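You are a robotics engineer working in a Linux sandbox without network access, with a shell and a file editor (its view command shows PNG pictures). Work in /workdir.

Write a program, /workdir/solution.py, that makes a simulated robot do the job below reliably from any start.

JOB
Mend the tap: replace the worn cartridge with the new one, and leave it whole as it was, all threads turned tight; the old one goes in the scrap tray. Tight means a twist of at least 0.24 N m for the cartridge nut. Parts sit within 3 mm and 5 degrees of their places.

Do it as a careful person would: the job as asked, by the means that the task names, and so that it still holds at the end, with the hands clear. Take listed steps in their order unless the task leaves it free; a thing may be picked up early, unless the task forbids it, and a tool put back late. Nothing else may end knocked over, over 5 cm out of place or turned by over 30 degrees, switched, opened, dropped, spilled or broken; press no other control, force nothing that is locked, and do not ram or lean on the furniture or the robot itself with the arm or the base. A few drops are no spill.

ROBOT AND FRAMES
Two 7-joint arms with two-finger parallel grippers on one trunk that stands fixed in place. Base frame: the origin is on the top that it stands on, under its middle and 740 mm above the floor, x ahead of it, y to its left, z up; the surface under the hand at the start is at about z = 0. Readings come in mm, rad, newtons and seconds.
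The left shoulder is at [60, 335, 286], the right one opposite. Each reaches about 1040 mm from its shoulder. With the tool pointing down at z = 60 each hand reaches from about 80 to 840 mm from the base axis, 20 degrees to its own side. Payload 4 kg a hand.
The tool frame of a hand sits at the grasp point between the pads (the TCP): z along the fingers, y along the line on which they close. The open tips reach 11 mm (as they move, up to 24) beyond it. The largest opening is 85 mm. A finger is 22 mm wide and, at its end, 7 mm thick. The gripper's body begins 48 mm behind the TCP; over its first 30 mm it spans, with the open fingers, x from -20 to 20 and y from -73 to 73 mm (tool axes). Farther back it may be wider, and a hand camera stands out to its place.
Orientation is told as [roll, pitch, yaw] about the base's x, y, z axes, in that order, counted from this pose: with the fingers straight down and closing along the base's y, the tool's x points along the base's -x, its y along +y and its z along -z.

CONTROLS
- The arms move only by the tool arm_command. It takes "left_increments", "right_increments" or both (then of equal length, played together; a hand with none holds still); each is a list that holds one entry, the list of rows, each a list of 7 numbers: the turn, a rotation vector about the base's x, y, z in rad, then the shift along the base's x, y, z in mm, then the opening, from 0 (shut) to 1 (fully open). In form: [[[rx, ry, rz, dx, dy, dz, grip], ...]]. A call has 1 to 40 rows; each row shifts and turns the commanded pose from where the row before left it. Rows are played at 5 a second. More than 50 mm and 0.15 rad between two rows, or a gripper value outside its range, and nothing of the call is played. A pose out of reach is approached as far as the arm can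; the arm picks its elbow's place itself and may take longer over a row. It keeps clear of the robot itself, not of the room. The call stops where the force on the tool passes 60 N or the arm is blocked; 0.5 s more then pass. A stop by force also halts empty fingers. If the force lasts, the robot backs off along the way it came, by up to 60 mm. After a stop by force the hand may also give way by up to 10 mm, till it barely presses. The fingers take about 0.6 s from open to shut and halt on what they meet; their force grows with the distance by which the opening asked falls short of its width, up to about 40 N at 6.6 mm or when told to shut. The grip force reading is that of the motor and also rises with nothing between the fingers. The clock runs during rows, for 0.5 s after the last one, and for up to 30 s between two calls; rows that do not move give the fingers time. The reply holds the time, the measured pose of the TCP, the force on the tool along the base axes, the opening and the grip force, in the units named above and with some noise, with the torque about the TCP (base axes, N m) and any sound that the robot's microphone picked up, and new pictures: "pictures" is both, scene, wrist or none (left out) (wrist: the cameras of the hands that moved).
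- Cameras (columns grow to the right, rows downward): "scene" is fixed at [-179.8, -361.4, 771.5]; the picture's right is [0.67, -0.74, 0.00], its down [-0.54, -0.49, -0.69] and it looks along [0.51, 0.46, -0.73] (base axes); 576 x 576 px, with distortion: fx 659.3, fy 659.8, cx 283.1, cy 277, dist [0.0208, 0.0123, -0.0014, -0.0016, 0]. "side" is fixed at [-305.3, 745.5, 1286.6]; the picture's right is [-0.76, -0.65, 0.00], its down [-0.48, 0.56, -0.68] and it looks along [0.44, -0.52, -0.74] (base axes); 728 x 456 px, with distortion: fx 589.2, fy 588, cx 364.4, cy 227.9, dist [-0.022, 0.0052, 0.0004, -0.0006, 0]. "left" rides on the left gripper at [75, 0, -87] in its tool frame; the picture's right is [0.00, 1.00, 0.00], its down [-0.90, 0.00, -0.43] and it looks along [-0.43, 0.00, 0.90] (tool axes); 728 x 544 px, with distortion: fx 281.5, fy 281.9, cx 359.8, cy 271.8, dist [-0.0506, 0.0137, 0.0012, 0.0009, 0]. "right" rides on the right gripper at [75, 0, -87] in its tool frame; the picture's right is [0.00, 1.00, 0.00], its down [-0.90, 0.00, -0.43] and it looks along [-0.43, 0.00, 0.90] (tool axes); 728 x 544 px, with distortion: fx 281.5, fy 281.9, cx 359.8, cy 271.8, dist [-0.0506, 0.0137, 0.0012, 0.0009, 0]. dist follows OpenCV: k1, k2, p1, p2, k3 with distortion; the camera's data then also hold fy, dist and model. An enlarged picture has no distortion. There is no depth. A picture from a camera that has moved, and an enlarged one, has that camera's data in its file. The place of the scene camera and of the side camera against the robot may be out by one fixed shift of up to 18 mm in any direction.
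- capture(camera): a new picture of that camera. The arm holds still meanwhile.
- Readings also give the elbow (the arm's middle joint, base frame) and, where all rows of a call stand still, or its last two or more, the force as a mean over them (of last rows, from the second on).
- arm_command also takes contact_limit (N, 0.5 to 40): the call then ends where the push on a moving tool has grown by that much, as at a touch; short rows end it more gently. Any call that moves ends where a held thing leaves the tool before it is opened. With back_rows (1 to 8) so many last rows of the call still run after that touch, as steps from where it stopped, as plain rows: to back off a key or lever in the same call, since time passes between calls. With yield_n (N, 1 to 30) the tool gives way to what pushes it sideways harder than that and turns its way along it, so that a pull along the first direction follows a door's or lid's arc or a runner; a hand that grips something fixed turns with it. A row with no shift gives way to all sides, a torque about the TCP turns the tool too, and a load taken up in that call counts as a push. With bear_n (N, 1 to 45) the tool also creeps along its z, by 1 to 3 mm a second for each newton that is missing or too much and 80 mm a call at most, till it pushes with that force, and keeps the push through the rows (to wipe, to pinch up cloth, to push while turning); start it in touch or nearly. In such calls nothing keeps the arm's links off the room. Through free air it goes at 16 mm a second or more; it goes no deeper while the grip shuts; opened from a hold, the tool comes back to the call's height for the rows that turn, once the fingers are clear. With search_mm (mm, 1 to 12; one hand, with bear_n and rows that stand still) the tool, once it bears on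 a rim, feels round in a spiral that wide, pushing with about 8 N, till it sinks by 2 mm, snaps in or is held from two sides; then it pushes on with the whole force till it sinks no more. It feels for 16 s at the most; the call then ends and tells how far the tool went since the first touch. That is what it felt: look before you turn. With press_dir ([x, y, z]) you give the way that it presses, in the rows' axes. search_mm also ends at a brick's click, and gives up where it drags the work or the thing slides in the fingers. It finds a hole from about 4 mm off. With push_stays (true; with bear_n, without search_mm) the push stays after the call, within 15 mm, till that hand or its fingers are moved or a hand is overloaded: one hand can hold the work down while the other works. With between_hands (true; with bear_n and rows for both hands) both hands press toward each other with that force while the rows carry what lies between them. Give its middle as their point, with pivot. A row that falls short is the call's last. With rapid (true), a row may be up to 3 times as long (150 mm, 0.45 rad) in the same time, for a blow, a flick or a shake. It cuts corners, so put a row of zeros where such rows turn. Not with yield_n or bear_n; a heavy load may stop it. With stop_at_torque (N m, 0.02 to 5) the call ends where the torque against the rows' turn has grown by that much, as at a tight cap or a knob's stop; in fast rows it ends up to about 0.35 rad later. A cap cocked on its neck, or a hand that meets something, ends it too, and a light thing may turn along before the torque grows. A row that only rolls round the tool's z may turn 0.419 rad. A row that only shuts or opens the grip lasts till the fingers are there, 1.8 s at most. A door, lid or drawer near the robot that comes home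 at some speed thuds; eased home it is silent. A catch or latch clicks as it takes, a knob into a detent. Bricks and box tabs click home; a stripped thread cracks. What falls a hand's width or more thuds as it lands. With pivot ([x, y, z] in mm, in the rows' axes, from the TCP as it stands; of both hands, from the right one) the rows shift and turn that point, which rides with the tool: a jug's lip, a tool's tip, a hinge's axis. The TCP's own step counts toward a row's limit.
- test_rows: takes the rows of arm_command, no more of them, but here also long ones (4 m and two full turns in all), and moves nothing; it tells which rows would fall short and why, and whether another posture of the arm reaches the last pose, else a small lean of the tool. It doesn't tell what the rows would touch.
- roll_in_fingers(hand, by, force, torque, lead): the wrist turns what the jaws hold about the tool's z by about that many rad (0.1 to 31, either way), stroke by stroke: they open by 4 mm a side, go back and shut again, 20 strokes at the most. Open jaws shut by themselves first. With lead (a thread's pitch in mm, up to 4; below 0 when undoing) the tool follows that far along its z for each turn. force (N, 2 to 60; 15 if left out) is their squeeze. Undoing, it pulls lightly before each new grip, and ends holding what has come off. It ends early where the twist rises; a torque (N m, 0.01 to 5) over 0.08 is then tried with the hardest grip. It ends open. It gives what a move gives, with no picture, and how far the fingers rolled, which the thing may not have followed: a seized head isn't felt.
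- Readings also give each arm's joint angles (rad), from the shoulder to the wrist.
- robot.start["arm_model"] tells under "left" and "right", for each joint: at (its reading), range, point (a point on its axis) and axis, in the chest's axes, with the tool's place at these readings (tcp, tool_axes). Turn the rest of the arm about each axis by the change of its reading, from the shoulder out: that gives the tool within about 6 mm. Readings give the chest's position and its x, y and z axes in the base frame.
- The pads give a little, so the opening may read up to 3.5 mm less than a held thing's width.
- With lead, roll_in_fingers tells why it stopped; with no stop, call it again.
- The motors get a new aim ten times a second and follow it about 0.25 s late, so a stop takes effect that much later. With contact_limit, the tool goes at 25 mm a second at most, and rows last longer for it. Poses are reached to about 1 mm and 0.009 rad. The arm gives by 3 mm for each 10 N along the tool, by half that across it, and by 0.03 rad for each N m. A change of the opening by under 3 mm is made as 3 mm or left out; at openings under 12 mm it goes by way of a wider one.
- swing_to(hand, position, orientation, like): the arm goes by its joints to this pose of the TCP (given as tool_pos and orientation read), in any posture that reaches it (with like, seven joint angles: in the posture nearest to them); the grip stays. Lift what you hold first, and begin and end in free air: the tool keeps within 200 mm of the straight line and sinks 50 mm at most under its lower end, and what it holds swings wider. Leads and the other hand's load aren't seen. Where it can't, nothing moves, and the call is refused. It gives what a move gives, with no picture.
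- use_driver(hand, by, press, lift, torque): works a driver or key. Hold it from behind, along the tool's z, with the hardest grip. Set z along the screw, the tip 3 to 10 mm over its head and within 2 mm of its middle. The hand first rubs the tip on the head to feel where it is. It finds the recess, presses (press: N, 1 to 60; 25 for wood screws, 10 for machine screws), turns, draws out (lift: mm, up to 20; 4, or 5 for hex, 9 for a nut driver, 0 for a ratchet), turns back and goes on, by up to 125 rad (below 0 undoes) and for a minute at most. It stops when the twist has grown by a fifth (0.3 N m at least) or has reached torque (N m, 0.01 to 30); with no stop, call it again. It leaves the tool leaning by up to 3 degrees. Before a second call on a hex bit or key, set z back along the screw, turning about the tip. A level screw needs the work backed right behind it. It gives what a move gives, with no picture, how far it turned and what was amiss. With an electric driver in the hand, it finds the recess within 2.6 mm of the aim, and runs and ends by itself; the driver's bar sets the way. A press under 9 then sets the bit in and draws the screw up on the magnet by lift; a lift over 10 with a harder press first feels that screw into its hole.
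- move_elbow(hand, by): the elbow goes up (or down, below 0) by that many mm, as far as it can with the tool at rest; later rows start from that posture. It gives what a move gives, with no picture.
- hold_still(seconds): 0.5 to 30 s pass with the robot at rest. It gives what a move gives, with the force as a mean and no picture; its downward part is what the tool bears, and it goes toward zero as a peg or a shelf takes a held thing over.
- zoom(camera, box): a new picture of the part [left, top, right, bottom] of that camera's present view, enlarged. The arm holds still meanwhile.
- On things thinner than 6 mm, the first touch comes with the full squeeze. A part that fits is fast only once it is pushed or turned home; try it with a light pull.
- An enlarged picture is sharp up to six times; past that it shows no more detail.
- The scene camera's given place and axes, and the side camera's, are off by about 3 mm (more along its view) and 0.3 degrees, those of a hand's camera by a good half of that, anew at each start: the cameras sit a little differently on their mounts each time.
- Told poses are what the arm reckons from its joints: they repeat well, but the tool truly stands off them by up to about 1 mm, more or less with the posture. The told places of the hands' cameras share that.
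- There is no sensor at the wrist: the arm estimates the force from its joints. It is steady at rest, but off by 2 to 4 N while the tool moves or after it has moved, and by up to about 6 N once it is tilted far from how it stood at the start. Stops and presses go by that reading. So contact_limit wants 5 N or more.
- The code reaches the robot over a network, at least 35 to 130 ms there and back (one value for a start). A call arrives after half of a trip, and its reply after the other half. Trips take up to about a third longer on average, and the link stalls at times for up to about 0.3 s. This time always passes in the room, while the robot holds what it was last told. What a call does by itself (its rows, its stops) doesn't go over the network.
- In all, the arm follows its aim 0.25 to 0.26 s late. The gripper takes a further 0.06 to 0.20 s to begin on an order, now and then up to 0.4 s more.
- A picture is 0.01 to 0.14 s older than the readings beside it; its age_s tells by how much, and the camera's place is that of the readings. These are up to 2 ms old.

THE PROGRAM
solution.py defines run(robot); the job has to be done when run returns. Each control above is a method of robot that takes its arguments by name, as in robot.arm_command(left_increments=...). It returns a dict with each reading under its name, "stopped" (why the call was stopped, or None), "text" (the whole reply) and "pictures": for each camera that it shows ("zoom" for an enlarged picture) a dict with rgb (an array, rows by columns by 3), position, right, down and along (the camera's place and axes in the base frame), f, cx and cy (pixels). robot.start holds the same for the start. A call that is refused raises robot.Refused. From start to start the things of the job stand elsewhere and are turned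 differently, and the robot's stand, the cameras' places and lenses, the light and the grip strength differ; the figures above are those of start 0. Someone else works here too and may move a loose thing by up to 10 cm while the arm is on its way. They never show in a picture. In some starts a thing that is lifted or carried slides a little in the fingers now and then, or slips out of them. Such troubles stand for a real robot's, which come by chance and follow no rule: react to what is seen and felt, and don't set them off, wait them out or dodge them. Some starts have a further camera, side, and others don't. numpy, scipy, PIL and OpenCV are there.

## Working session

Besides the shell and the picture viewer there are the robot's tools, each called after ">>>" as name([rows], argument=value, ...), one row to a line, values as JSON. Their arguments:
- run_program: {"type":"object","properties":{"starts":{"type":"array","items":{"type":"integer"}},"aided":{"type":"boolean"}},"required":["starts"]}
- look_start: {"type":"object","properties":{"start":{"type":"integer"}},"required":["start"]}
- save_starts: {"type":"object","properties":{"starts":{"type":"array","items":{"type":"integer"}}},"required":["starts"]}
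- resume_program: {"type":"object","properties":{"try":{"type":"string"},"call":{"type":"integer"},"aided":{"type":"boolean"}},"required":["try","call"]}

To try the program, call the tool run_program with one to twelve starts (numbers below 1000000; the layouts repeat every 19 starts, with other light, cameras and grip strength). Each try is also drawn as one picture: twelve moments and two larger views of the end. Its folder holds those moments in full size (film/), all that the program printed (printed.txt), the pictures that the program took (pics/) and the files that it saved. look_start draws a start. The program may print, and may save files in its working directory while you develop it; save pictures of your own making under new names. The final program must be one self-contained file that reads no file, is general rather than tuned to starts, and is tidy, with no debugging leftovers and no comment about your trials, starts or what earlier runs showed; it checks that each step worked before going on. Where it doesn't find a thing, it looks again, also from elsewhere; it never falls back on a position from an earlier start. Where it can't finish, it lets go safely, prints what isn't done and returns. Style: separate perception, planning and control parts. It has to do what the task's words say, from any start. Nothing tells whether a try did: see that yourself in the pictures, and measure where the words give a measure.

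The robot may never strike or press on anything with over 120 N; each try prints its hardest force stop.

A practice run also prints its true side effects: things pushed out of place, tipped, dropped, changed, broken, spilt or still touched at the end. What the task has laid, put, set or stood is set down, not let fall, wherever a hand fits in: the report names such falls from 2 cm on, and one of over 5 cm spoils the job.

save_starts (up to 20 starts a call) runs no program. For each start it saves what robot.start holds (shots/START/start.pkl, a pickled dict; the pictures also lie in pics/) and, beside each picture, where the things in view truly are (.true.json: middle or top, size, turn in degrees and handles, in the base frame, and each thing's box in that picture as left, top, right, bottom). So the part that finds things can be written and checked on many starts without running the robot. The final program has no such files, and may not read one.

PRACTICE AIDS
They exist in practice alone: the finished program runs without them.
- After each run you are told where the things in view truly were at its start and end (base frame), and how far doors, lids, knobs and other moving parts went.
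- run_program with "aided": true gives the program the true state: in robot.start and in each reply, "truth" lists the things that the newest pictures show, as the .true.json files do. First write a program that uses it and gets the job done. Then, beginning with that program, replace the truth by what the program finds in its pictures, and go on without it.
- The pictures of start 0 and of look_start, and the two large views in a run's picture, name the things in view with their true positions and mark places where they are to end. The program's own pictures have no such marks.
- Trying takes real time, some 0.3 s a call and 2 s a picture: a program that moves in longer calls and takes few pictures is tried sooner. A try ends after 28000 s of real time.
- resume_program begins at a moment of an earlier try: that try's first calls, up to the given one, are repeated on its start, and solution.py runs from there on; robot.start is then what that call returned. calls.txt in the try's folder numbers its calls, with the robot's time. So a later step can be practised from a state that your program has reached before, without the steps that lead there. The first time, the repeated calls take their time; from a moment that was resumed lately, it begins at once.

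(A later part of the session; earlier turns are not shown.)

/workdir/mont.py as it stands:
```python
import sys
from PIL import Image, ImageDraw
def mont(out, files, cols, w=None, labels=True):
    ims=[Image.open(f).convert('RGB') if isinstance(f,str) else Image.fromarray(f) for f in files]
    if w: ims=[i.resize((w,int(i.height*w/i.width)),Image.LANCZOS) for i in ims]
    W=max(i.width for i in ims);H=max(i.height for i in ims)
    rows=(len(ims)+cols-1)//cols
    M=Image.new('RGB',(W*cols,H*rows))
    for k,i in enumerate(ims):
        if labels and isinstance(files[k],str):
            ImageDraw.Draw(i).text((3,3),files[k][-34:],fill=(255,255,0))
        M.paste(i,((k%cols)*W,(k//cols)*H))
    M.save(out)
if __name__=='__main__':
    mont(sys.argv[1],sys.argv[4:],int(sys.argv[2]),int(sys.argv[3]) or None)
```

>>> run_program(starts=[73,74,75,76,77,78,79])

```text
start 73: the program ran to its end; ended at 588 s after 372 calls; force stops 0; side effects: none; picture: runs/044_start73/film.png
truly, at the start (base frame, mm): new cartridge middle [318.0, -118.0, 34.0], turned 51.0 degrees; dome cover middle [320.0, 20.0, 134.0], turned -90.0 degrees; tap lever middle [289.0, 20.0, 160.0], turned -90.0 degrees; scrap top [89.0, -145.0, 4.0], turned -90.0 degrees; leaflet middle [615.0, 228.0, 133.0], turned -101.0 degrees
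truly, at the end (base frame, mm): new cartridge middle [320.0, 20.0, 121.0], turned -91.0 degrees; cartridge nut middle [320.0, 20.0, 130.0], turned 66.0 degrees; dome cover middle [320.0, 20.0, 134.0], turned -91.0 degrees; tap lever middle [289.0, 20.0, 160.0], turned -90.0 degrees; worn cartridge middle [91.0, -144.0, 38.0], turned -135.0 degrees; scrap top [89.0, -145.0, 4.0], turned -90.0 degrees; scrap tray middle [89.0, -145.0, 15.0], turned -90.0 degrees; leaflet middle [615.0, 228.0, 133.0], turned -101.0 degrees
Trying again: the cartridge nut is not where it was.
The tap is mended.
real 921s cpu 38s calls 264 mem 457 MB

start 74: the program ran to its end; ended at 478 s after 321 calls; force stops 0; side effects: none; picture: runs/044_start74/film.png
truly, at the start (base frame, mm): new cartridge middle [441.0, -120.0, 34.0], turned -93.0 degrees; dome cover middle [320.0, -80.0, 134.0], turned -90.0 degrees; tap lever middle [289.0, -80.0, 160.0], turned -90.0 degrees; scrap top [181.0, -165.0, 4.0], turned -88.0 degrees; leaflet middle [616.0, 118.0, 133.0], turned -84.0 degrees; scrap tray middle [181.0, -165.0, 15.0], turned -88.0 degrees
truly, at the end (base frame, mm): new cartridge middle [320.0, -80.0, 121.0], turned -89.0 degrees; dome cover middle [320.0, -80.0, 134.0], turned -91.0 degrees; tap lever middle [289.0, -80.0, 160.0], turned -89.0 degrees; worn cartridge middle [183.0, -166.0, 38.0], turned -90.0 degrees; scrap top [181.0, -165.0, 4.0], turned -88.0 degrees; scrap tray middle [181.0, -165.0, 15.0], turned -88.0 degrees; leaflet middle [616.0, 118.0, 133.0], turned -84.0 degrees
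The tap is mended.
real 732s cpu 31s calls 235 mem 462 MB

start 75: the program ran to its end; ended at 481 s after 322 calls; force stops 0; side effects: none; picture: runs/044_start75/film.png
truly, at the start (base frame, mm): new cartridge middle [327.0, -347.0, 34.0], turned 169.0 degrees; dome cover middle [354.0, -184.0, 134.0], turned -45.0 degrees; tap lever middle [331.0, -206.0, 160.0], turned -45.0 degrees; scrap top [238.0, -447.0, 4.0], turned -6.0 degrees; leaflet middle [382.0, 136.0, 133.0], turned -35.0 degrees; scrap tray middle [238.0, -447.0, 15.0], turned -6.0 degrees
truly, at the end (base frame, mm): new cartridge middle [354.0, -184.0, 121.0], turned -43.0 degrees; dome cover middle [354.0, -184.0, 134.0], turned -37.0 degrees; tap lever middle [331.0, -206.0, 160.0], turned -45.0 degrees; worn cartridge middle [240.0, -447.0, 38.0], turned -91.0 degrees; scrap top [238.0, -447.0, 4.0], turned -6.0 degrees; leaflet middle [382.0, 136.0, 133.0], turned -35.0 degrees; scrap tray middle [238.0, -447.0, 15.0], turned -6.0 degrees
The tap is mended.
real 793s cpu 33s calls 236 mem 480 MB

start 76: the program ran to its end; ended at 553 s after 366 calls; force stops 0; side effects: none; picture: runs/044_start76/film.png
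truly, at the start (base frame, mm): new cartridge middle [424.0, -115.0, 34.0], turned 140.0 degrees; dome cover middle [320.0, 20.0, 134.0], turned -90.0 degrees; tap lever middle [289.0, 20.0, 160.0], turned -90.0 degrees; scrap top [146.0, -55.0, 4.0], turned -48.0 degrees; leaflet middle [658.0, 216.0, 133.0], turned -86.0 degrees; scrap tray middle [146.0, -55.0, 15.0], turned -48.0 degrees
truly, at the end (base frame, mm): new cartridge middle [320.0, 20.0, 121.0], turned -89.0 degrees; cartridge nut middle [320.0, 20.0, 130.0], turned -115.0 degrees; dome cover middle [320.0, 20.0, 134.0], turned -91.0 degrees; tap lever middle [289.0, 19.0, 160.0], turned -90.0 degrees; worn cartridge middle [146.0, -55.0, 38.0], turned -97.0 degrees; scrap top [146.0, -55.0, 4.0], turned -48.0 degrees; scrap tray middle [146.0, -55.0, 15.0], turned -48.0 degrees; leaflet middle [658.0, 216.0, 133.0], turned -86.0 degrees
Trying again: the fingers did not close on the new cartridge as they should.
The tap is mended.
real 843s cpu 41s calls 259 mem 464 MB

start 77: the program ran to its end; ended at 496 s after 333 calls; force stops 0; side effects: none; picture: runs/044_start77/film.png
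truly, at the start (base frame, mm): new cartridge middle [299.0, -90.0, 34.0], turned -72.0 degrees; dome cover middle [320.0, 120.0, 134.0], turned -90.0 degrees; tap lever middle [289.0, 120.0, 160.0], turned -90.0 degrees; scrap top [179.0, 18.0, 4.0], turned -92.0 degrees
truly, at the end (base frame, mm): new cartridge middle [320.0, 120.0, 121.0], turned -91.0 degrees; dome cover middle [320.0, 120.0, 134.0], turned -91.0 degrees; tap lever middle [289.0, 121.0, 160.0], turned -91.0 degrees; worn cartridge middle [179.0, 19.0, 38.0], turned -91.0 degrees; scrap top [179.0, 18.0, 4.0], turned -92.0 degrees; scrap tray middle [179.0, 18.0, 15.0], turned -92.0 degrees; leaflet middle [585.0, 349.0, 133.0], turned -90.0 degrees
The tap is mended.
real 736s cpu 32s calls 244 mem 448 MB

start 78: the program ran to its end; ended at 1305 s after 577 calls; force stops 0; side effects: none; picture: runs/044_start78/film.png
truly, at the start (base frame, mm): new cartridge middle [555.0, -47.0, 34.0], turned 108.0 degrees; dome cover middle [320.0, 120.0, 134.0], turned -90.0 degrees; tap lever middle [289.0, 120.0, 160.0], turned -90.0 degrees; scrap top [188.0, -75.0, 4.0], turned -111.0 degrees; leaflet middle [650.0, 306.0, 133.0], turned -85.0 degrees; scrap tray middle [188.0, -75.0, 15.0], turned -111.0 degrees
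truly, at the end (base frame, mm): new cartridge middle [320.0, 120.0, 121.0], turned -90.0 degrees; dome cover middle [320.0, 120.0, 134.0], turned 61.0 degrees; tap lever middle [508.0, -221.0, 18.0], turned -71.0 degrees; worn cartridge middle [159.0, -72.0, 38.0], turned -138.0 degrees; scrap top [157.0, -73.0, 4.0], turned -95.0 degrees; scrap tray middle [157.0, -73.0, 15.0], turned -95.0 degrees
Trying again: the lever has slipped out of the fingers.
Trying again: the dome cover has slipped out of the fingers.
Traceback               ~~~~~~~~~~~~~~~~~~~~~~~~~~~~^^^^^^^^^^^^^
  File "solution.py", line 2421, in g
    if r.get('t', 0) > self.start.get('t', 0) + CAP: raise KeyboardInterrupt('time cap')
                                                     ^^^^^^^^^^^^^^^^^^^^^^^^^^^^^^^^^^^
KeyboardInterrupt: time cap

real 2134s cpu 390s calls 328 mem 434 MB

start 79: the program ran to its end; ended at 488 s after 319 calls; force stops 0; side effects: none; picture: runs/044_start79/film.png
truly, at the start (base frame, mm): new cartridge middle [441.0, -275.0, 34.0], turned 19.0 degrees; dome cover middle [354.0, -184.0, 134.0], turned -45.0 degrees; tap lever middle [331.0, -206.0, 160.0], turned -45.0 degrees; scrap top [264.0, -486.0, 4.0], turned -63.0 degrees; leaflet middle [390.0, 123.0, 133.0], turned -31.0 degrees; scrap tray middle [264.0, -486.0, 15.0], turned -63.0 degrees
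truly, at the end (base frame, mm): new cartridge middle [354.0, -184.0, 121.0], turned -45.0 degrees; dome cover middle [354.0, -184.0, 134.0], turned -44.0 degrees; tap lever middle [331.0, -206.0, 160.0], turned -45.0 degrees; worn cartridge middle [264.0, -486.0, 38.0], turned -151.0 degrees; scrap top [264.0, -486.0, 4.0], turned -63.0 degrees; leaflet middle [390.0, 123.0, 133.0], turned -31.0 degrees; scrap tray middle [264.0, -486.0, 15.0], turned -63.0 degrees
The tap is mended.
real 778s cpu 35s calls 234 mem 454 MB
```

```bash
cd /workdir && cut -c1-190 runs/044_start78/log.txt | grep -v "^    t.*arm_ {}" | grep -v "held \|contact_limit\|stop_at_torque" | head -150
```

```text
    t9 l swin {'position': [433.1267746351477, 327.609837290452, 345.1821801796464], 'orientation': [0, 0, np.float64(0.8427053533703565)], 'like': [np.float64(-0.0011126997805630645), 0.1, 
  calibrate 9 [ 0.19 -1.69 -0.36] [ 0.09 -0.03 -0.02] [319.31 119.51] 0.13
  #1 anyhow NEW (554.22 -47.51 -0.86|y-161.6 t0.1) s=0.65  [0.9s]
  survey ('right', '(319.31 119.51 0.00|y0.2 t0.0)', {'SPOUT': '(319.31 119.51 0.00|y-33.8 t0.0)', 'BLOCK': '(390.01 -110.03 0.00|y0.2 t0.0)', 'LEAFLET': '(552.44 296.41 0.00|y-84.1 t0.0)', 
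== step 0 done (find the tap, the tray and the new cartridge) call 46 t=70
  parking (65, [(479, -260, 2.3), (479, -320, 2.8), (499, -200, 2.9)]) [0.0s]
  grasp ('LEVER', ('w45 p0 c0.0', '(319.31 119.51 170.79|y-172.3 t0.0)')) [0.1s]
  #2 standing LEVER (318.96 119.63 144.00|y0.1 t0.0) s=0.66  [0.5s]
  parking (65, [(479, -260, 2.3), (479, -320, 2.8), (499, -200, 2.9)]) [0.0s]
Trying again: the lever has slipped out of the fingers.
  #4 anyhow LEVER (134.61 -29.39 18.40|y168.8 t87.1) s=0.27  [30.3s]
  #5 anyhow LEVER (228.10 -53.03 16.93|y102.3 t80.2) s=0.29  [27.9s]
  #6 anyhow LEVER (131.57 -115.85 21.30|y101.2 t112.3) s=0.25  [25.1s]
    t266 r move {'by': 300} (592.82 -367.30 145.63|y85.0 t0.3) w85.0 F[ 1.8  0.3 -0.9] q[ 0.15  0.69  0.37  1.44 -0.27  1.06 -1.38]  ['right hand out of reach, approached as far as the arm c
  #7 anyhow LEVER (725.90 -386.73 27.10|y112.0 t116.0) s=0.19  [20.4s]
  #8 anyhow LEVER (676.47 -219.52 36.52|y145.3 t66.1) s=0.25  [20.5s]
    t352 r move {'by': 300} (109.05 -11.78 145.12|y-98.5 t0.0) w85.0 F[ 0.2  0.6 -0.5] q[ 0.9   0.35 -0.64  2.13  0.3   0.75 -0.32]  ['right hand out of reach, approached as far as the arm c
  #9 anyhow LEVER (139.66 -31.41 26.77|y-108.1 t111.8) s=0.26  [20.6s]
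    t379 r move {'by': 300} (109.41 -12.15 144.81|y16.2 t0.3) w85.0 F[ 0.6  2.  -0.7] q[ 1.23  0.29 -0.24  2.14  0.11  0.72  1.89]  ['right hand out of reach, approached as far as the arm ca
    t395 r move {'by': 300} (151.26 -205.28 195.36|y-124.3 t0.3) w85.0 F[ 0.9  0.1 -1.4] q[ 1.38 -0.25  0.34  2.46  0.11  0.93 -0.15]  ['right hand out of reach, approached as far as the arm
  #10 anyhow LEVER (142.44 -204.95 24.53|y168.7 t176.5) s=0.55  [21.6s]
== step 1 done (take off the lever) call 150 t=400
  parking (96, [(479, -260, 2.3), (479, -320, 2.8), (499, -200, 2.9)]) [0.0s]
  grasp ('DOME', ('w48 p0 c0.0', '(319.31 119.51 150.56|y-112.3 t0.0)')) [0.4s]
  #11 standing DOME (319.14 119.80 125.20|y0.4 t0.0) s=0.52  [0.1s]
  parking (96, [(479, -260, 2.3), (479, -320, 2.8), (499, -200, 2.9)]) [0.0s]
    t440 r move {'by': 300} (319.62 120.03 211.66|y-112.2 t0.1) w47.5 F[ 0.6  2.4 -1.9] q[ 1.25  0.58  0.34  1.39 -0.19  1.2   0.29]  ['right hand out of reach, approached as far as the arm 
  lower_to -1.15 (479.70 -260.41 -1.15|y-60.2 t0.0) [2.9s]
  #15 standing DOME (480.31 -260.34 -0.00|y-60.1 t0.0) s=0.53  [0.1s]
== step 2 done (take off the dome cover) call 173 t=454
  parking (96, [(159, 120, 3.7), (499, -160, 4.1), (179, 60, 4.3)]) [0.0s]
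  grasp ('NUT', ('w34 p0 c0.0', '(319.31 119.51 151.37|y-119.8 t0.0)')) [0.2s]
  #16 standing NUT (319.18 119.58 122.00|y0.3 t0.0) s=0.82  [0.2s]
    t474 r move {'by': 300} (318.49 120.09 151.36|y120.0 t0.5) w50.0 F[ 0.2  0.8 -2.8] q[ 1.17  0.64  0.21  1.48 -0.16  1.04 -1.96]  ['right hand out of reach, approached as far as the arm c
  parking (96, [(159, 120, 3.7), (499, -160, 4.1), (179, 60, 4.3)]) [0.0s]
    t566 r move {'by': 300} (319.79 119.15 224.07|y1.3 t0.5) w33.8 F[-0.2  0.  -2. ] q[ 0.99  0.57 -0.1   1.35  0.05  1.23  2.08]  ['right hand out of reach, approached as far as the arm can
  lower_to -1.65 (159.74 119.21 -1.65|y29.9 t0.0) [4.5s]
  #20 standing NUT (159.86 120.41 -0.00|y30.0 t0.0) s=0.76  [0.3s]
== step 3 done (unscrew the nut) call 240 t=580
  grasp ('WORN', ('w24 p0 c0.0', '(319.31 119.51 151.95|y-127.3 t0.0)')) [0.7s]
  #21 standing WORN (320.05 119.94 87.00|y-0.5 t0.0) s=0.62  [0.3s]
  lower_to -2.00 (156.19 -73.51 2.00|y-50.4 t0.0) [5.3s]
  #26 standing WORN (158.40 -72.25 4.00|y-50.2 t0.0) s=0.65  [0.4s]
== step 4 done (put the worn cartridge in the scrap tray) call 267 t=613
  grasp ('NEW', ('w24 p0 c0.0', '(554.22 -47.51 64.95|y175.9 t0.0)')) [0.3s]
  #27 standing NEW (554.56 -47.47 -0.00|y-163.6 t0.0) s=0.59  [0.3s]
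  lower_to -2.06 (319.93 119.44 84.94|y0.4 t0.0) [8.3s]
  #31 near NEW (319.63 119.58 84.71|y0.5 t0.1) s=0.72  [0.2s]
== step 5 done (put in the new cartridge) call 289 t=647
  grasp ('NUT', ('w34 p0 c0.0', '(159.86 120.41 29.37|y-90.0 t0.0)')) [0.2s]
  #32 standing NUT (160.01 120.13 -0.00|y30.0 t0.0) s=0.78  [0.3s]
  lower_to 1.43 (318.63 119.26 123.43|y0.2 t0.0) [6.8s]
  #36 near NUT (319.03 119.32 123.83|y0.1 t0.5) s=0.89  [0.1s]
  grasp ('NUT', ('w34 p0 c0.0', '(318.83 119.19 153.19|y-119.9 t0.5)')) [0.3s]
  #37 near NUT (318.90 119.17 123.72|y0.2 t0.4) s=0.88  [0.1s]
== step 6 done (screw the nut tight) call 357 t=772
  grasp ('DOME', ('w48 p0 c0.0', '(480.31 -260.34 25.36|y-172.5 t0.0)')) [0.6s]
  #38 standing DOME (480.50 -260.33 -0.00|y-60.1 t0.0) s=0.54  [0.1s]
Trying again: the dome cover has slipped out of the fingers.
  #40 anyhow DOME (128.71 -33.48 30.68|y175.1 t86.5) s=0.31  [2.5s]
    t841 r move {'by': 300} (529.95 -84.50 145.86|y70.7 t0.0) w85.0 F[1.4 2.  0.3] q[ 0.72  0.69  0.42  1.46 -0.3   1.06 -2.15]  ['right hand out of reach, approached as far as the arm can: 
  #41 anyhow DOME (524.97 -77.19 0.03|y179.4 t0.2) s=0.63  [0.6s]
  grasp ('DOME', ('w48 p0 c0.0', '(524.97 -77.19 25.36|y126.9 t0.0)')) [0.5s]
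    t853 r move {'by': 300} (529.63 -84.92 145.04|y-37.5 t0.1) w85.0 F[ 1.9  0.8 -1. ] q[ 0.29  0.69 -0.32  1.44  0.23  1.04  1.83]  ['right hand out of reach, approached as far as the arm c
  #42 standing DOME (524.60 -77.13 -0.00|y179.5 t0.0) s=0.58  [0.1s]
  lower_to 0.16 (319.59 118.95 125.36|y-0.1 t0.0) [7.4s]
  #46 standing DOME (319.40 119.44 125.20|y-0.0 t0.0) s=0.55  [0.1s]
== step 7 done (push on the dome cover) call 433 t=902
  grasp ('LEVER', None) [0.0s]
  parking (65, [(479, -260, 2.3), (499, -200, 2.7), (479, -320, 2.8)]) [0.0s]
  grasp ('LEVER', ('w45 p129 c0.2', '(153.73 -205.75 27.99|y176.2 t125.6)')) [3.2s]
  #47 near LEVER (139.77 -204.39 25.63|y168.9 t175.5) s=0.79  [0.1s]
  grasp ('LEVER', None) [0.0s]
  parking (65, [(479, -260, 2.3), (499, -200, 2.7), (479, -320, 2.8)]) [0.0s]
  grasp ('LEVER', ('w45 p129 c0.4', '(151.00 -205.06 30.39|y176.3 t124.5)')) [4.1s]
  #48 near LEVER (139.79 -204.22 25.62|y169.1 t175.4) s=0.78  [0.1s]
  lower_to -1.86 (501.46 -186.18 69.84|y85.6 t70.1) [4.7s]
    t946 r move {'by': 300} (508.75 -126.32 109.25|y83.0 t121.1) w85.0 F[ 2.2  0.3 -1.6] q[ 0.87  1.24  0.29  0.86  0.39  1.84 -2.4 ]  ['right hand out of reach, approached as far as the arm
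    t962 r move {'by': 300} (319.21 120.68 327.64|y18.2 t0.5) w85.0 F[ 0.9  0.8 -1.5] q[ 0.88  0.53 -0.3   1.11  0.14  1.52  2.31]  ['right hand out of reach, approached as far as the arm ca
  #52 anyhow LEVER (136.07 -29.83 18.52|y-168.3 t92.8) s=0.27  [29.0s]
  #53 anyhow LEVER (182.14 -91.42 23.95|y61.0 t97.1) s=0.27  [28.8s]
    t1073 r move {'by': 300} (511.90 -204.59 145.06|y58.4 t0.1) w85.0 F[ 1.6  0.2 -1.6] q[ 0.55  0.56  0.42  1.69 -0.27  0.94 -2.15]  ['right hand out of reach, approached as far as the arm 
  #54 anyhow LEVER (511.64 -186.53 21.61|y-163.1 t89.8) s=0.42  [23.4s]
    t1108 r move {'by': 300} (511.21 -203.01 144.76|y-49.1 t0.2) w85.0 F[ 1.1  0.9 -1.9] q[ 0.09  0.57 -0.29  1.66  0.2   0.93  1.84]  ['right hand out of reach, approached as far as the arm
  #55 anyhow LEVER (715.90 -315.54 42.75|y45.5 t115.8) s=0.25  [23.6s]
  #56 anyhow LEVER (512.45 -185.99 22.86|y12.8 t91.1) s=0.40  [23.3s]
    t1209 r move {'by': 300} (505.34 -192.64 144.94|y-24.9 t0.0) w85.0 F[ 1.2  1.7 -1.2] q[ 0.06  0.58 -0.36  1.68  0.25  0.93  2.19]  ['right hand out of reach, approached as far as the arm
    t1220 r move {'by': 300} (510.74 -239.20 145.13|y54.3 t0.1) w85.0 F[ 0.7  0.4 -1.4] q[ 0.39  0.54  0.28  1.72 -0.18  0.91 -2.23]  ['right hand out of reach, approached as far as the arm 
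  #57 anyhow LEVER (520.57 -215.01 34.03|y-35.8 t105.9) s=0.22  [21.3s]
    t1253 r move {'by': 300} (510.69 -239.88 145.53|y-53.7 t0.1) w85.0 F[ 0.3  0.5 -2.3] q[-0.01  0.56 -0.31  1.7   0.21  0.92  1.82]  ['right hand out of reach, approached as far as the arm
  #58 anyhow LEVER (726.11 -361.90 27.78|y109.1 t114.2) s=0.18  [22.0s]
Traceback Traceback (most recent call last):
  File "solution.py", line 2458, in run
    try: _run(robot)
         ~~~~^^^^^^^
  File "solution.py", line 2322, in run
    step()
    ~~~~^^
  File "solution.py", line 2438, in g
    step()
    ~~~~^^
  File "solution.py", line 1721, in <lambda>
    ("push on the lever", lambda: self.put_on(LEVER))]
                                  ~~~~~~~~~~~^^^^^^^
  File "solution.py", line 2244, in put_on
    self.persist(step)
    ~~~~~~~~~~~~^^^^^^
  File "solution.py", line 1765, in persist
    if step() is not False:
       ~~~~^^
  File "solution.py", line 2233, in step
    if not self.fetch(part, seats, 0.3):
           ~~~~~~~~~~^^^^^^^^^^^^^^^^^^
  File "solution.py", line 2166, in fetch
    self.search(part)
    ~~~~~~~~~~~^^^^^^
  File "solution.py", line 1921, in search
    for spot in self.likely_spots(part, last):
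                ~~~~~~~~~~~~~~~~~^^^^^^^^^^^^
  File "solution.py", line 1948, in likely_spots
    if self.travel(visited[-1]):
       ~~~~~~~~~~~^^^^^^^^^^^^^
  File "solution.py", line 2400, in _tr
    t0 = _time.time(); r = _travel(self, goal, *onward)
                           ~~~~~~~^^^^^^^^^^^^^^^^^^^^^
  File "solution.py", line 1730, in travel
    return self.take_route(goal, *onward)
           ~~~~~~~~~~~~~~~^^^^^^^^^^^^^^^
  File "solution.py", line 1736, in take_route
    arm.follow(path)
    ~~~~~~~~~~^^^^^^
  File "solution.py", line 1620, in follow
    stop = self.feel(path, **options)
  File "solution.py", line 1615, in feel
    return self.play(self.steps_along(path), **options)
           ~~~~~~~~~^^^^^^^^^^^^^^^^^^^^^^^^^^^^^^^^^^^
  File "solution.py", line 1598, in play
    stop = self.call("arm_command", **{f"{self.side}_increments": [rows[:40]]}, **options)
  File "solution.py", line 2374, in _c
    r = _call(self, control, **a); _ctx['calls'] = _ctx.get('calls', 0) + 1
  File "solution.py", line 1582, in call
    self.reading = getattr(self.robot, control)(**arguments)
                   ~~~~~~~~~~~~~~~~~~~~~~~~~~~~^^^^^^^^^^^^^
  File "solution.py", line 2421, in g
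    if r.get('t', 0) > self.start.get('t', 0) + CAP: raise KeyboardInterrupt('time cap')
                                                     ^^^^^^^^^^^^^^^^^^^^^^^^^^^^^^^^^^^
KeyboardInterrupt: time cap

real 2134s cpu 390s calls 328 mem 434 MB
```

View /workdir/runs/044_start78/film.png

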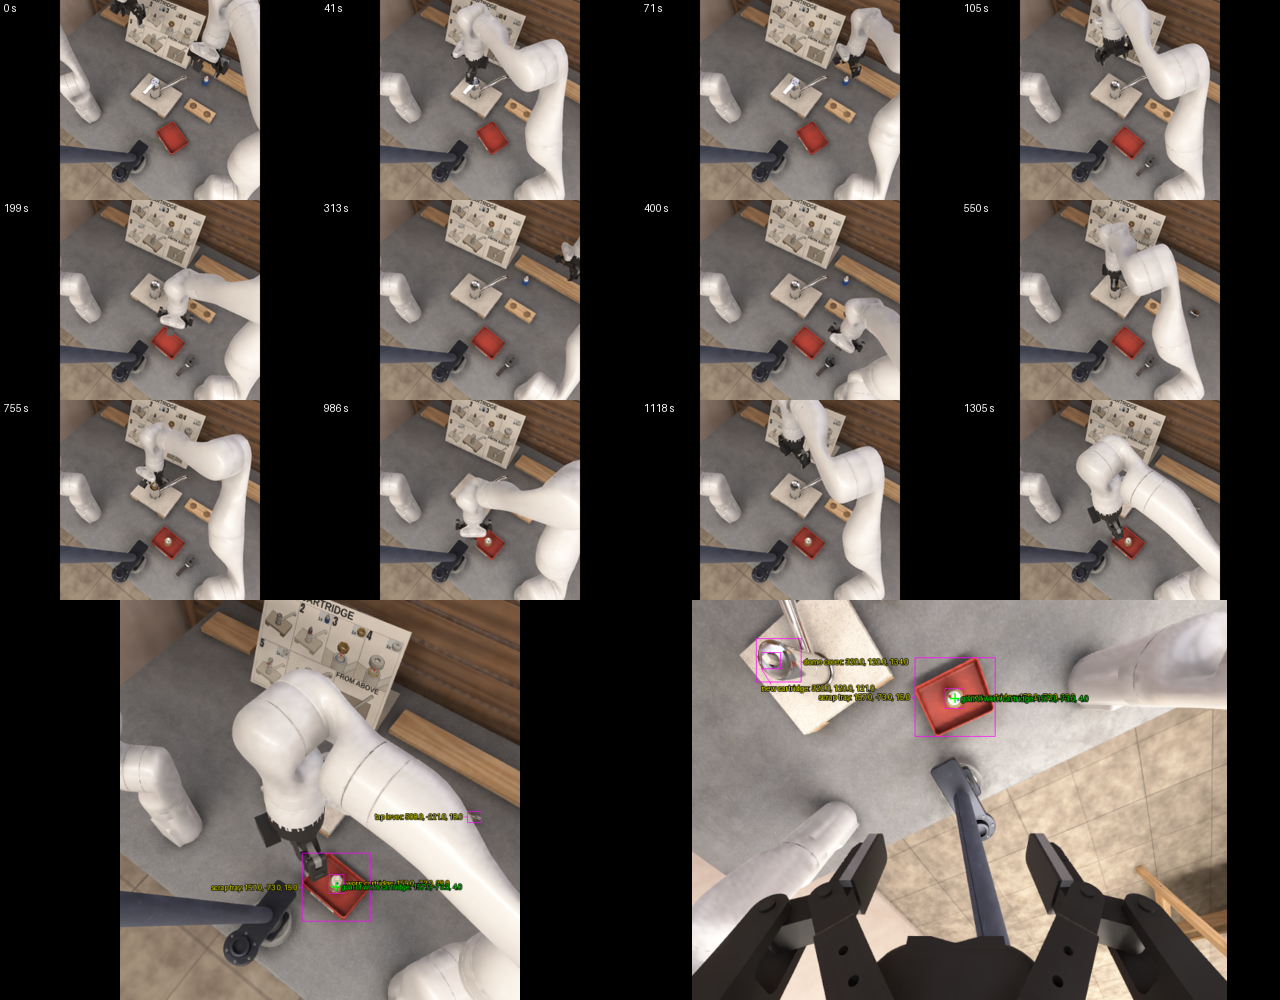

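```bash
cd /workdir && R=runs/044_start78; python3 mont.py /tmp/m.png 1 1500 $R/f54_*.jpg $R/f56_*.jpg $R/f10_*.jpg $R/f04_*.jpg; cut -c1-220 $R/log.txt | sed -n '/#48 near/,/#52 any/p' | head -40; cat src/30_find.py
```

```text
  #48 near LEVER (139.79 -204.22 25.62|y169.1 t175.4) s=0.78  [0.1s]
    t919 r arm_ {} (177.18 -206.86 47.59|y176.3 t124.3) w60.1 F[ 3.1  0.5 -1.6] q[ 0.43  0.95  0.22  2.06 -0.44  1.18  0.13]  
    t921 r arm_ {'contact_limit': 9} (151.08 -204.76 30.19|y176.9 t124.7) w60.1 F[ 3.5 -0.7 -1.2] q[ 0.44  0.98  0.18  2.13 -0.48  1.06  0.16]  
    t923 r arm_ {} (151.09 -204.76 30.09|y176.8 t124.4) w44.3 F[ 2.8  0.  -0.3] q[ 0.45  0.99  0.2   2.13 -0.49  1.07  0.18]  
    t926 r arm_ {} (150.89 -204.26 90.19|y176.8 t124.3) w44.3 F[ 4.  -0.8 -3.2] q[ 0.46  0.82  0.22  2.15 -0.43  1.2   0.11]  
  #49 held LEVER (140.10 -203.43 85.88|y169.3 t175.4) s=0.73 moved [ 0.11 -0.04 -0.38] [ 0.   -0.03 -0.45] [0.3s]
    t932 r arm_ {} (509.02 -125.86 111.24|y82.7 t120.9) w44.3 F[ 2.3 -1.7 -2. ] q[ 1.08  1.37  0.99  0.87 -0.12  1.81 -2.07]  
  #50 held LEVER (508.13 -135.11 103.06|y85.3 t70.0) s=0.74 moved [-0.39 -0.02  0.46] [ 0.   -0.1  -0.05] [0.2s]
    t936 r arm_ {'contact_limit': 12} (501.79 -177.50 91.43|y82.5 t120.7) w44.3 F[ 2.7 -0.5 -1. ] q[ 1.11  1.35  0.99  1.1  -0.11  1.61 -2.06]  
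  #51 held LEVER (500.74 -185.74 82.70|y85.3 t69.7) s=0.71 moved [ 0.12 -0.05 -0.14] [ 0.    0.02 -0.13] [0.2s]
    t937 r arm_ {} (502.75 -177.12 91.55|y82.2 t121.0) w44.3 F[ 1.9 -0.1 -3.5] q[ 1.1   1.35  0.99  1.1  -0.12  1.62 -2.06]  
    t938 r arm_ {} (502.25 -177.72 92.25|y82.1 t120.7) w44.3 F[ 1.4 -1.3 -1.8] q[ 1.1   1.35  0.99  1.1  -0.11  1.62 -2.06]  
    t940 r arm_ {'contact_limit': 6} (502.45 -177.62 78.35|y83.0 t121.0) w44.3 F[ 3.4 -2.  -0.7] q[ 1.1   1.36  0.98  1.1  -0.12  1.59 -2.06]  
  lower_to -1.86 (501.46 -186.18 69.84|y85.6 t70.1) [4.7s]
    t941 r arm_ {} (502.45 -177.52 78.35|y83.0 t121.0) w60.8 F[ 3.4 -1.9 -0.1] q[ 1.1   1.36  0.98  1.1  -0.12  1.59 -2.06]  
    t942 r arm_ {} (508.85 -126.62 109.25|y83.0 t121.0) w60.8 F[ 2.4 -2.1 -1.1] q[ 1.08  1.37  0.98  0.88 -0.12  1.8  -2.08]  
    t944 r arm_ {} (508.75 -126.32 109.25|y83.0 t121.0) w85.0 F[ 2.4 -1.9 -1.1] q[ 1.08  1.37  0.98  0.88 -0.12  1.8  -2.08]  
    t946 r move {'by': 300} (508.75 -126.32 109.25|y83.0 t121.1) w85.0 F[ 2.2  0.3 -1.6] q[ 0.87  1.24  0.29  0.86  0.39  1.84 -2.4 ]  ['right hand out of reach, approached as far as the arm can: row 1']
    t957 r arm_ {} (353.50 95.19 319.64|y-21.2 t172.4) w85.0 F[ 0.2 -0.7 -1.2] q[ 0.6   0.77 -1.    0.96  0.64  1.8   1.4 ]  
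    t959 r arm_ {} (318.52 120.71 326.94|y18.3 t0.5) w85.0 F[-0.3  0.   1. ] q[ 0.53  0.76 -1.21  1.09  0.7   1.68  1.94]  
    t962 r move {'by': 300} (319.21 120.68 327.64|y18.2 t0.5) w85.0 F[ 0.9  0.8 -1.5] q[ 0.88  0.53 -0.3   1.11  0.14  1.52  2.31]  ['right hand out of reach, approached as far as the arm can: row 1']
    t967 r arm_ {} (320.74 120.79 330.05|y-119.6 t0.0) w85.0 F[ 0.4  0.8 -1.5] q[ 1.17  0.52  0.23  1.11 -0.11  1.53  0.09]  
    t972 r arm_ {} (320.69 121.33 330.04|y103.0 t0.3) w85.0 F[ 0.8  0.8 -0.7] q[ 1.42  0.57  0.74  1.12 -0.38  1.58 -2.12]  
    t976 r arm_ {} (134.33 -12.54 149.12|y143.1 t0.4) w85.0 F[ 1.   1.2 -1.4] q[ 1.78  0.3   0.55  2.14 -0.23  0.77 -1.73]  
    t981 r arm_ {} (132.97 -12.36 148.37|y-102.4 t0.2) w85.0 F[ 0.5  0.1 -0.6] q[ 1.41  0.28  0.08  2.13 -0.04  0.74  0.05]  
    t986 r arm_ {} (132.13 -12.17 149.25|y35.2 t0.2) w85.0 F[-0.4  1.7 -0.9] q[ 0.98  0.31 -0.44  2.12  0.19  0.75  2.21]  
  #52 anyhow LEVER (136.07 -29.83 18.52|y-168.3 t92.8) s=0.27  [29.0s]
# ======================================================================================
# Perception: finding things, and the lie of the table
# ======================================================================================

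def dot_centres(view, colour, z):
    """The pixel places of small round dots of that colour, taken to lie at height z."""
    tint = view.tint(colour)
    centres = []
    for patch in patches(tint > 0.16, 3):
        values = tint[patch[:, 1], patch[:, 0]]
        weights = np.clip(values / np.percentile(values, 90) - 0.3, 0, 0.4)
        centre = np.average(patch, 0, weights)
        radius = np.sqrt(weights.sum() / 0.4 / np.pi) / view.scale(view.on_level(centre, z)[0])
        if 1.5 < radius < 5:
            centres.append(centre)
    return centres


def dot_pairs(view):
    """The red and blue dots that could be those of the seated lever: pixels and lever pose."""
    z = LEVER.seat + LEVER.dots[0, 2]
    pairs = []
    for pixels in itertools.product(dot_centres(view, "red", z), dot_centres(view, "blue", z)):
        red, blue = view.on_level(pixels, z)
        if abs(norm(red - blue) - 16) < 2.5:
            yaw = np.arctan2(blue[0] - red[0], red[1] - blue[1])
            pairs.append((np.array(pixels), upright(np.r_[(red + blue)[:2] / 2, LEVER.seat], yaw)))
    return pairs


def find_tap(views):
    """The tap's frame: a pair of dots with the slab under it. None if there is none."""
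    shifts = lattice(ticks_within(12, 3), ticks_within(12, 3), [0])
    fits = []
    for view in views:
        for _, lever in dot_pairs(view):
            tap = raised(lever, -LEVER.seat)
            starts = [tap @ upright((0, 0, 0), a) for a in ticks_within(0.25, 0.025)]
            fits.append(locate(SLAB, starts, shifts, views, [(BODY, tap), (LEVER, lever)], STANDING, 3))
    best = max(fits, key=lambda fit: fit.support, default=None)
    return best.pose if best and best.support > 0.3 else None


def find_spout(tap, views):
    starts = [tap @ upright((0, 0, 0), a) for a in np.radians(np.arange(0, 360, 2))]
    return best_starts(SPOUT, starts, np.zeros((1, 3)), views, 4)[0]


def find_box(shape, colour, views, others):
    """The pose of a box-like thing of that colour on the table, or None."""
    size, fits = np.sort(shape.size[:2]), []
    for view in views:
        for patch in patches(cv2.morphologyEx((view.tint(colour) > 0.16).astype(np.uint8),
                                              cv2.MORPH_OPEN, disc(2)), 500):
            ground = view.on_level(patch[::5], 0.7 * shape.size[2])[:, :2].astype(np.float32)
            middle, sides, angle = cv2.minAreaRect(ground)
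            if np.all(np.abs(np.sort(sides) - size) < 22):
                crosswise = (sides[0] > sides[1]) != (shape.size[0] > shape.size[1])
                start = upright((*middle, 0), np.radians(angle + 90 * crosswise))
                if all(apart(start, fit.pose)[0] > 25 for fit in fits):
                    starts = [start @ upright((0, 0, 0), a) for a in ticks_within(0.12, 0.04)]
                    shifts = lattice(ticks_within(12, 3), ticks_within(12, 3), [0])
                    fits.append(locate(shape, starts, shifts, views, others, STANDING, 3, tries=1))
    best = max(fits, key=lambda fit: fit.support, default=None)
    return best.pose if best and best.support > 0.2 else None


def find_leaflet(tap, views, others):
    """The pose of the leaflet that stands near the tap, or None."""
    face = carry(LEAFLET_FACE.frame, lattice(np.linspace(-190, 190, 5), [0], [20, 120, 270]))
    rim = np.vstack([carry(LEAFLET_FACE.frame, lattice([-235, 235], [0], [20, 70, 120])),
                     lattice(np.linspace(-190, 190, 5), [-25], [0])])
    points, signs = np.vstack([face, rim]), np.r_[np.ones(len(face)), -np.ones(len(rim))]
    papers = [paper(view) for view in views]
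    places = tap[:3, 3] + lattice(ticks_within(440, 20), ticks_within(440, 20), [0])
    ranked = []
    for axes in (turn(EZ, yaw) for yaw in np.arange(0, 2 * np.pi, 0.1)):
        facing = places[(places - tap[:3, 3]) @ axes[:, 1] > 60]
        score = sum(sample(image, view.project(facing[:, None] + points @ axes.T)) @ signs
                    for view, image in zip(views, papers))
        ranked.append((score.max(), pose(facing[score.argmax()], axes)))
    rough = max(ranked, key=lambda r: r[0])[1]
    starts = [rough @ upright((0, 0, 0), a) for a in ticks_within(0.16, 0.02)]
    shifts = lattice(ticks_within(32, 4), ticks_within(32, 4), [0])
    fit = locate(Shape([LEAFLET_FACE]), starts, shifts, views, others, STANDING, 4)
    return fit.pose if fit.support > 0.45 else None


def gather(sightings, radius):
    """Merges (point, weight) sightings into spots, the best attested first."""
    spots = []
    while sightings:
        points, weights = (np.array(column) for column in zip(*sightings))
        near = norm(points[:, None, :2] - points[None, :, :2]) < radius
        group = near[(near @ weights).argmax()]
        spots.append(np.average(points[group], 0, weights[group]))
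        sightings = [s for s, taken in zip(sightings, group) if not taken]
    return spots


def blue_spots(views):
    """Places on the table that show the blue of the new cartridge's body."""
    sightings = []
    for view in views:
        for patch in patches(view.tint("blue") > 0.25, 12):
            point = view.on_level(patch.mean(0), 22)[0]
            area = len(patch) / view.scale(point) ** 2
            if 100 < area < 2500 and norm(point - view.eye) < 1000:
                sightings.append((point, min(area, 600)))
    return gather(sightings, 30)


def new_edges(before, now):
    """From 0 to 1, how plainly each pixel shows an edge that an earlier picture from the same
    place did not. A shadow's edge is too soft to count for much."""
    grid = lattice(np.arange(now.height), np.arange(now.width))[:, ::-1]
    earlier = sample(steepness(before, 0.7), before.project(now.on_level(grid, 10)).reshape(now.height, -1, 2))
    return np.clip((steepness(now, 0.7) - 1.3 * cv2.dilate(earlier, disc(2)) - 0.04) / 0.08, 0, 1)


def changed_spots(pairs, known, places, least):
    """Those of the places where pairs of (earlier, later) views show something new, the plainest first."""
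    votes, views = np.zeros(len(places)), np.zeros(len(places))
    for before, now in pairs:
        clear = (~now.silhouette([*known, *now.fingers], 5)).astype(np.float32)
        pixels = now.project(places)
        seen = now.shows(pixels) * sample(cv2.GaussianBlur(clear, (0, 0), 4), pixels)
        votes += seen * sample(cv2.GaussianBlur(new_edges(before, now) * clear, (0, 0), 8), pixels) ** 0.7
        views += seen
    votes /= views + 1.5
    spots = []
    while votes.max() > least and len(spots) < 3:
        spots.append(places[votes.argmax()])
        votes[norm(places - spots[-1]) < 45] = 0
    return spots


def has_its_colour(part, T, views):
    """Whether the part at pose T shows what tells it from others: the nut is of brass, and of
    the two cartridges the new one has a blue body."""
    def share(colour, least, rings):
        points = carry(T, np.vstack([circle_edge(r, z, 4)[:, :3] for r, z in rings]))
        tints = [sample(view.tint(colour), view.project(points))[~view.hidden(points, [(part, T)])] for view in views]
        return np.mean(np.concatenate(tints) > least)

    if part is NUT:
        return share("wood", 0.35, [(15, 0), (17.4, 3), (15, 16.3)]) > 0.5
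    if part in (NEW, WORN) and T[2, 3] < 80:
        return (share("blue", 0.2, [(17.4, 12), (17.4, 26), (14.5, 35.7)]) > 0.4) == (part is NEW)
    return True


class TableMap:
    """For each cell of the table, the height above which it is known to be free. Wherever a
    picture shows the ground, the line of sight to it is free; two pictures have to agree."""

    CELL, LOW, COUNT, UNKNOWN = 10.0, np.array([-300.0, -900.0]), (135, 180), 900.0

    def __init__(self):
        self.cells = self.LOW + self.CELL * (lattice(*map(np.arange, self.COUNT)) + 0.5)
        self.lowest = np.full((2, len(self.cells)), self.UNKNOWN)
        self.modelled = np.zeros(len(self.cells), bool)
        self.update()

    def add(self, view):
        ground = ground_heights(view)
        heights = np.full(len(self.cells), self.UNKNOWN)
        for z in np.arange(min(400, view.eye[2] - 60) // 20, -1, -1) * 20:
            pixels = view.project(np.c_[self.cells, np.full(len(self.cells), z)])
            shown = np.flatnonzero(view.shows(pixels))
            u, v = pixels[shown].round().astype(int).T
            heights[shown[ground[v, u] <= z]] = z
        self.lowest = np.sort(np.vstack([self.lowest, heights]), 0)[:2]
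        self.update()

    def leave_out(self, shape, T):
        """Leaves the ground of a thing, and its shadow, to the thing's own model."""
        outline = cv2.convexHull(carry(T, shape.skin)[:, :2].astype(np.float32))
        near = np.flatnonzero(norm(self.cells - carry(T, shape.middle)[:2]) < shape.radius + 32)
        self.modelled[near] |= [cv2.pointPolygonTest(outline, tuple(map(float, self.cells[i])), True) > -32
                                for i in near]
        self.update()

    def update(self):
        heights = np.where(self.modelled, 0, self.lowest[1]).astype(np.float32).reshape(self.COUNT)
        self.ceiling = cv2.dilate(cv2.medianBlur(heights, 3), disc(1))
        self.room = self.CELL * cv2.distanceTransform((self.ceiling == 0).astype(np.uint8), cv2.DIST_L2, 5)

    def index(self, points):
        cell = ((np.asarray(points)[..., :2] - self.LOW) / self.CELL).astype(int)
        return tuple(np.clip(cell[..., k], 0, self.COUNT[k] - 1) for k in (0, 1))

    def height(self, points):
        return self.ceiling[self.index(points)]

    def free_radius(self, points):
        return self.room[self.index(points)]


def calibrate(sightings):
    """From the lever's dots as seen from several places, as (view, pixels): the camera's slant
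    on its mount, the point midway between the dots, and the misfit in mm."""
    z = LEVER.seat + LEVER.dots[0, 2]

    def slant_of(x):
        return pose(x[:3], turn(x[3:6], 1))

    def misfits(x):
        rows = []
        for view, pixels in sightings:
            view.place(view.told @ slant_of(x))
            rows.append(view.on_level(pixels, z)[:, :2].ravel() - x[6:])
        return np.concatenate(rows)

    first, pixels = sightings[0]
    guess = np.r_[np.zeros(6), first.on_level(pixels, z)[:, :2].ravel()]
    x = least_squares(lambda x: np.r_[misfits(x) / 0.15, x[:3] / 2, x[3:6] / 0.004], guess, loss="soft_l1").x
    return slant_of(x), (x[6:8] + x[8:]) / 2, np.sqrt(np.mean(misfits(x) ** 2))
```

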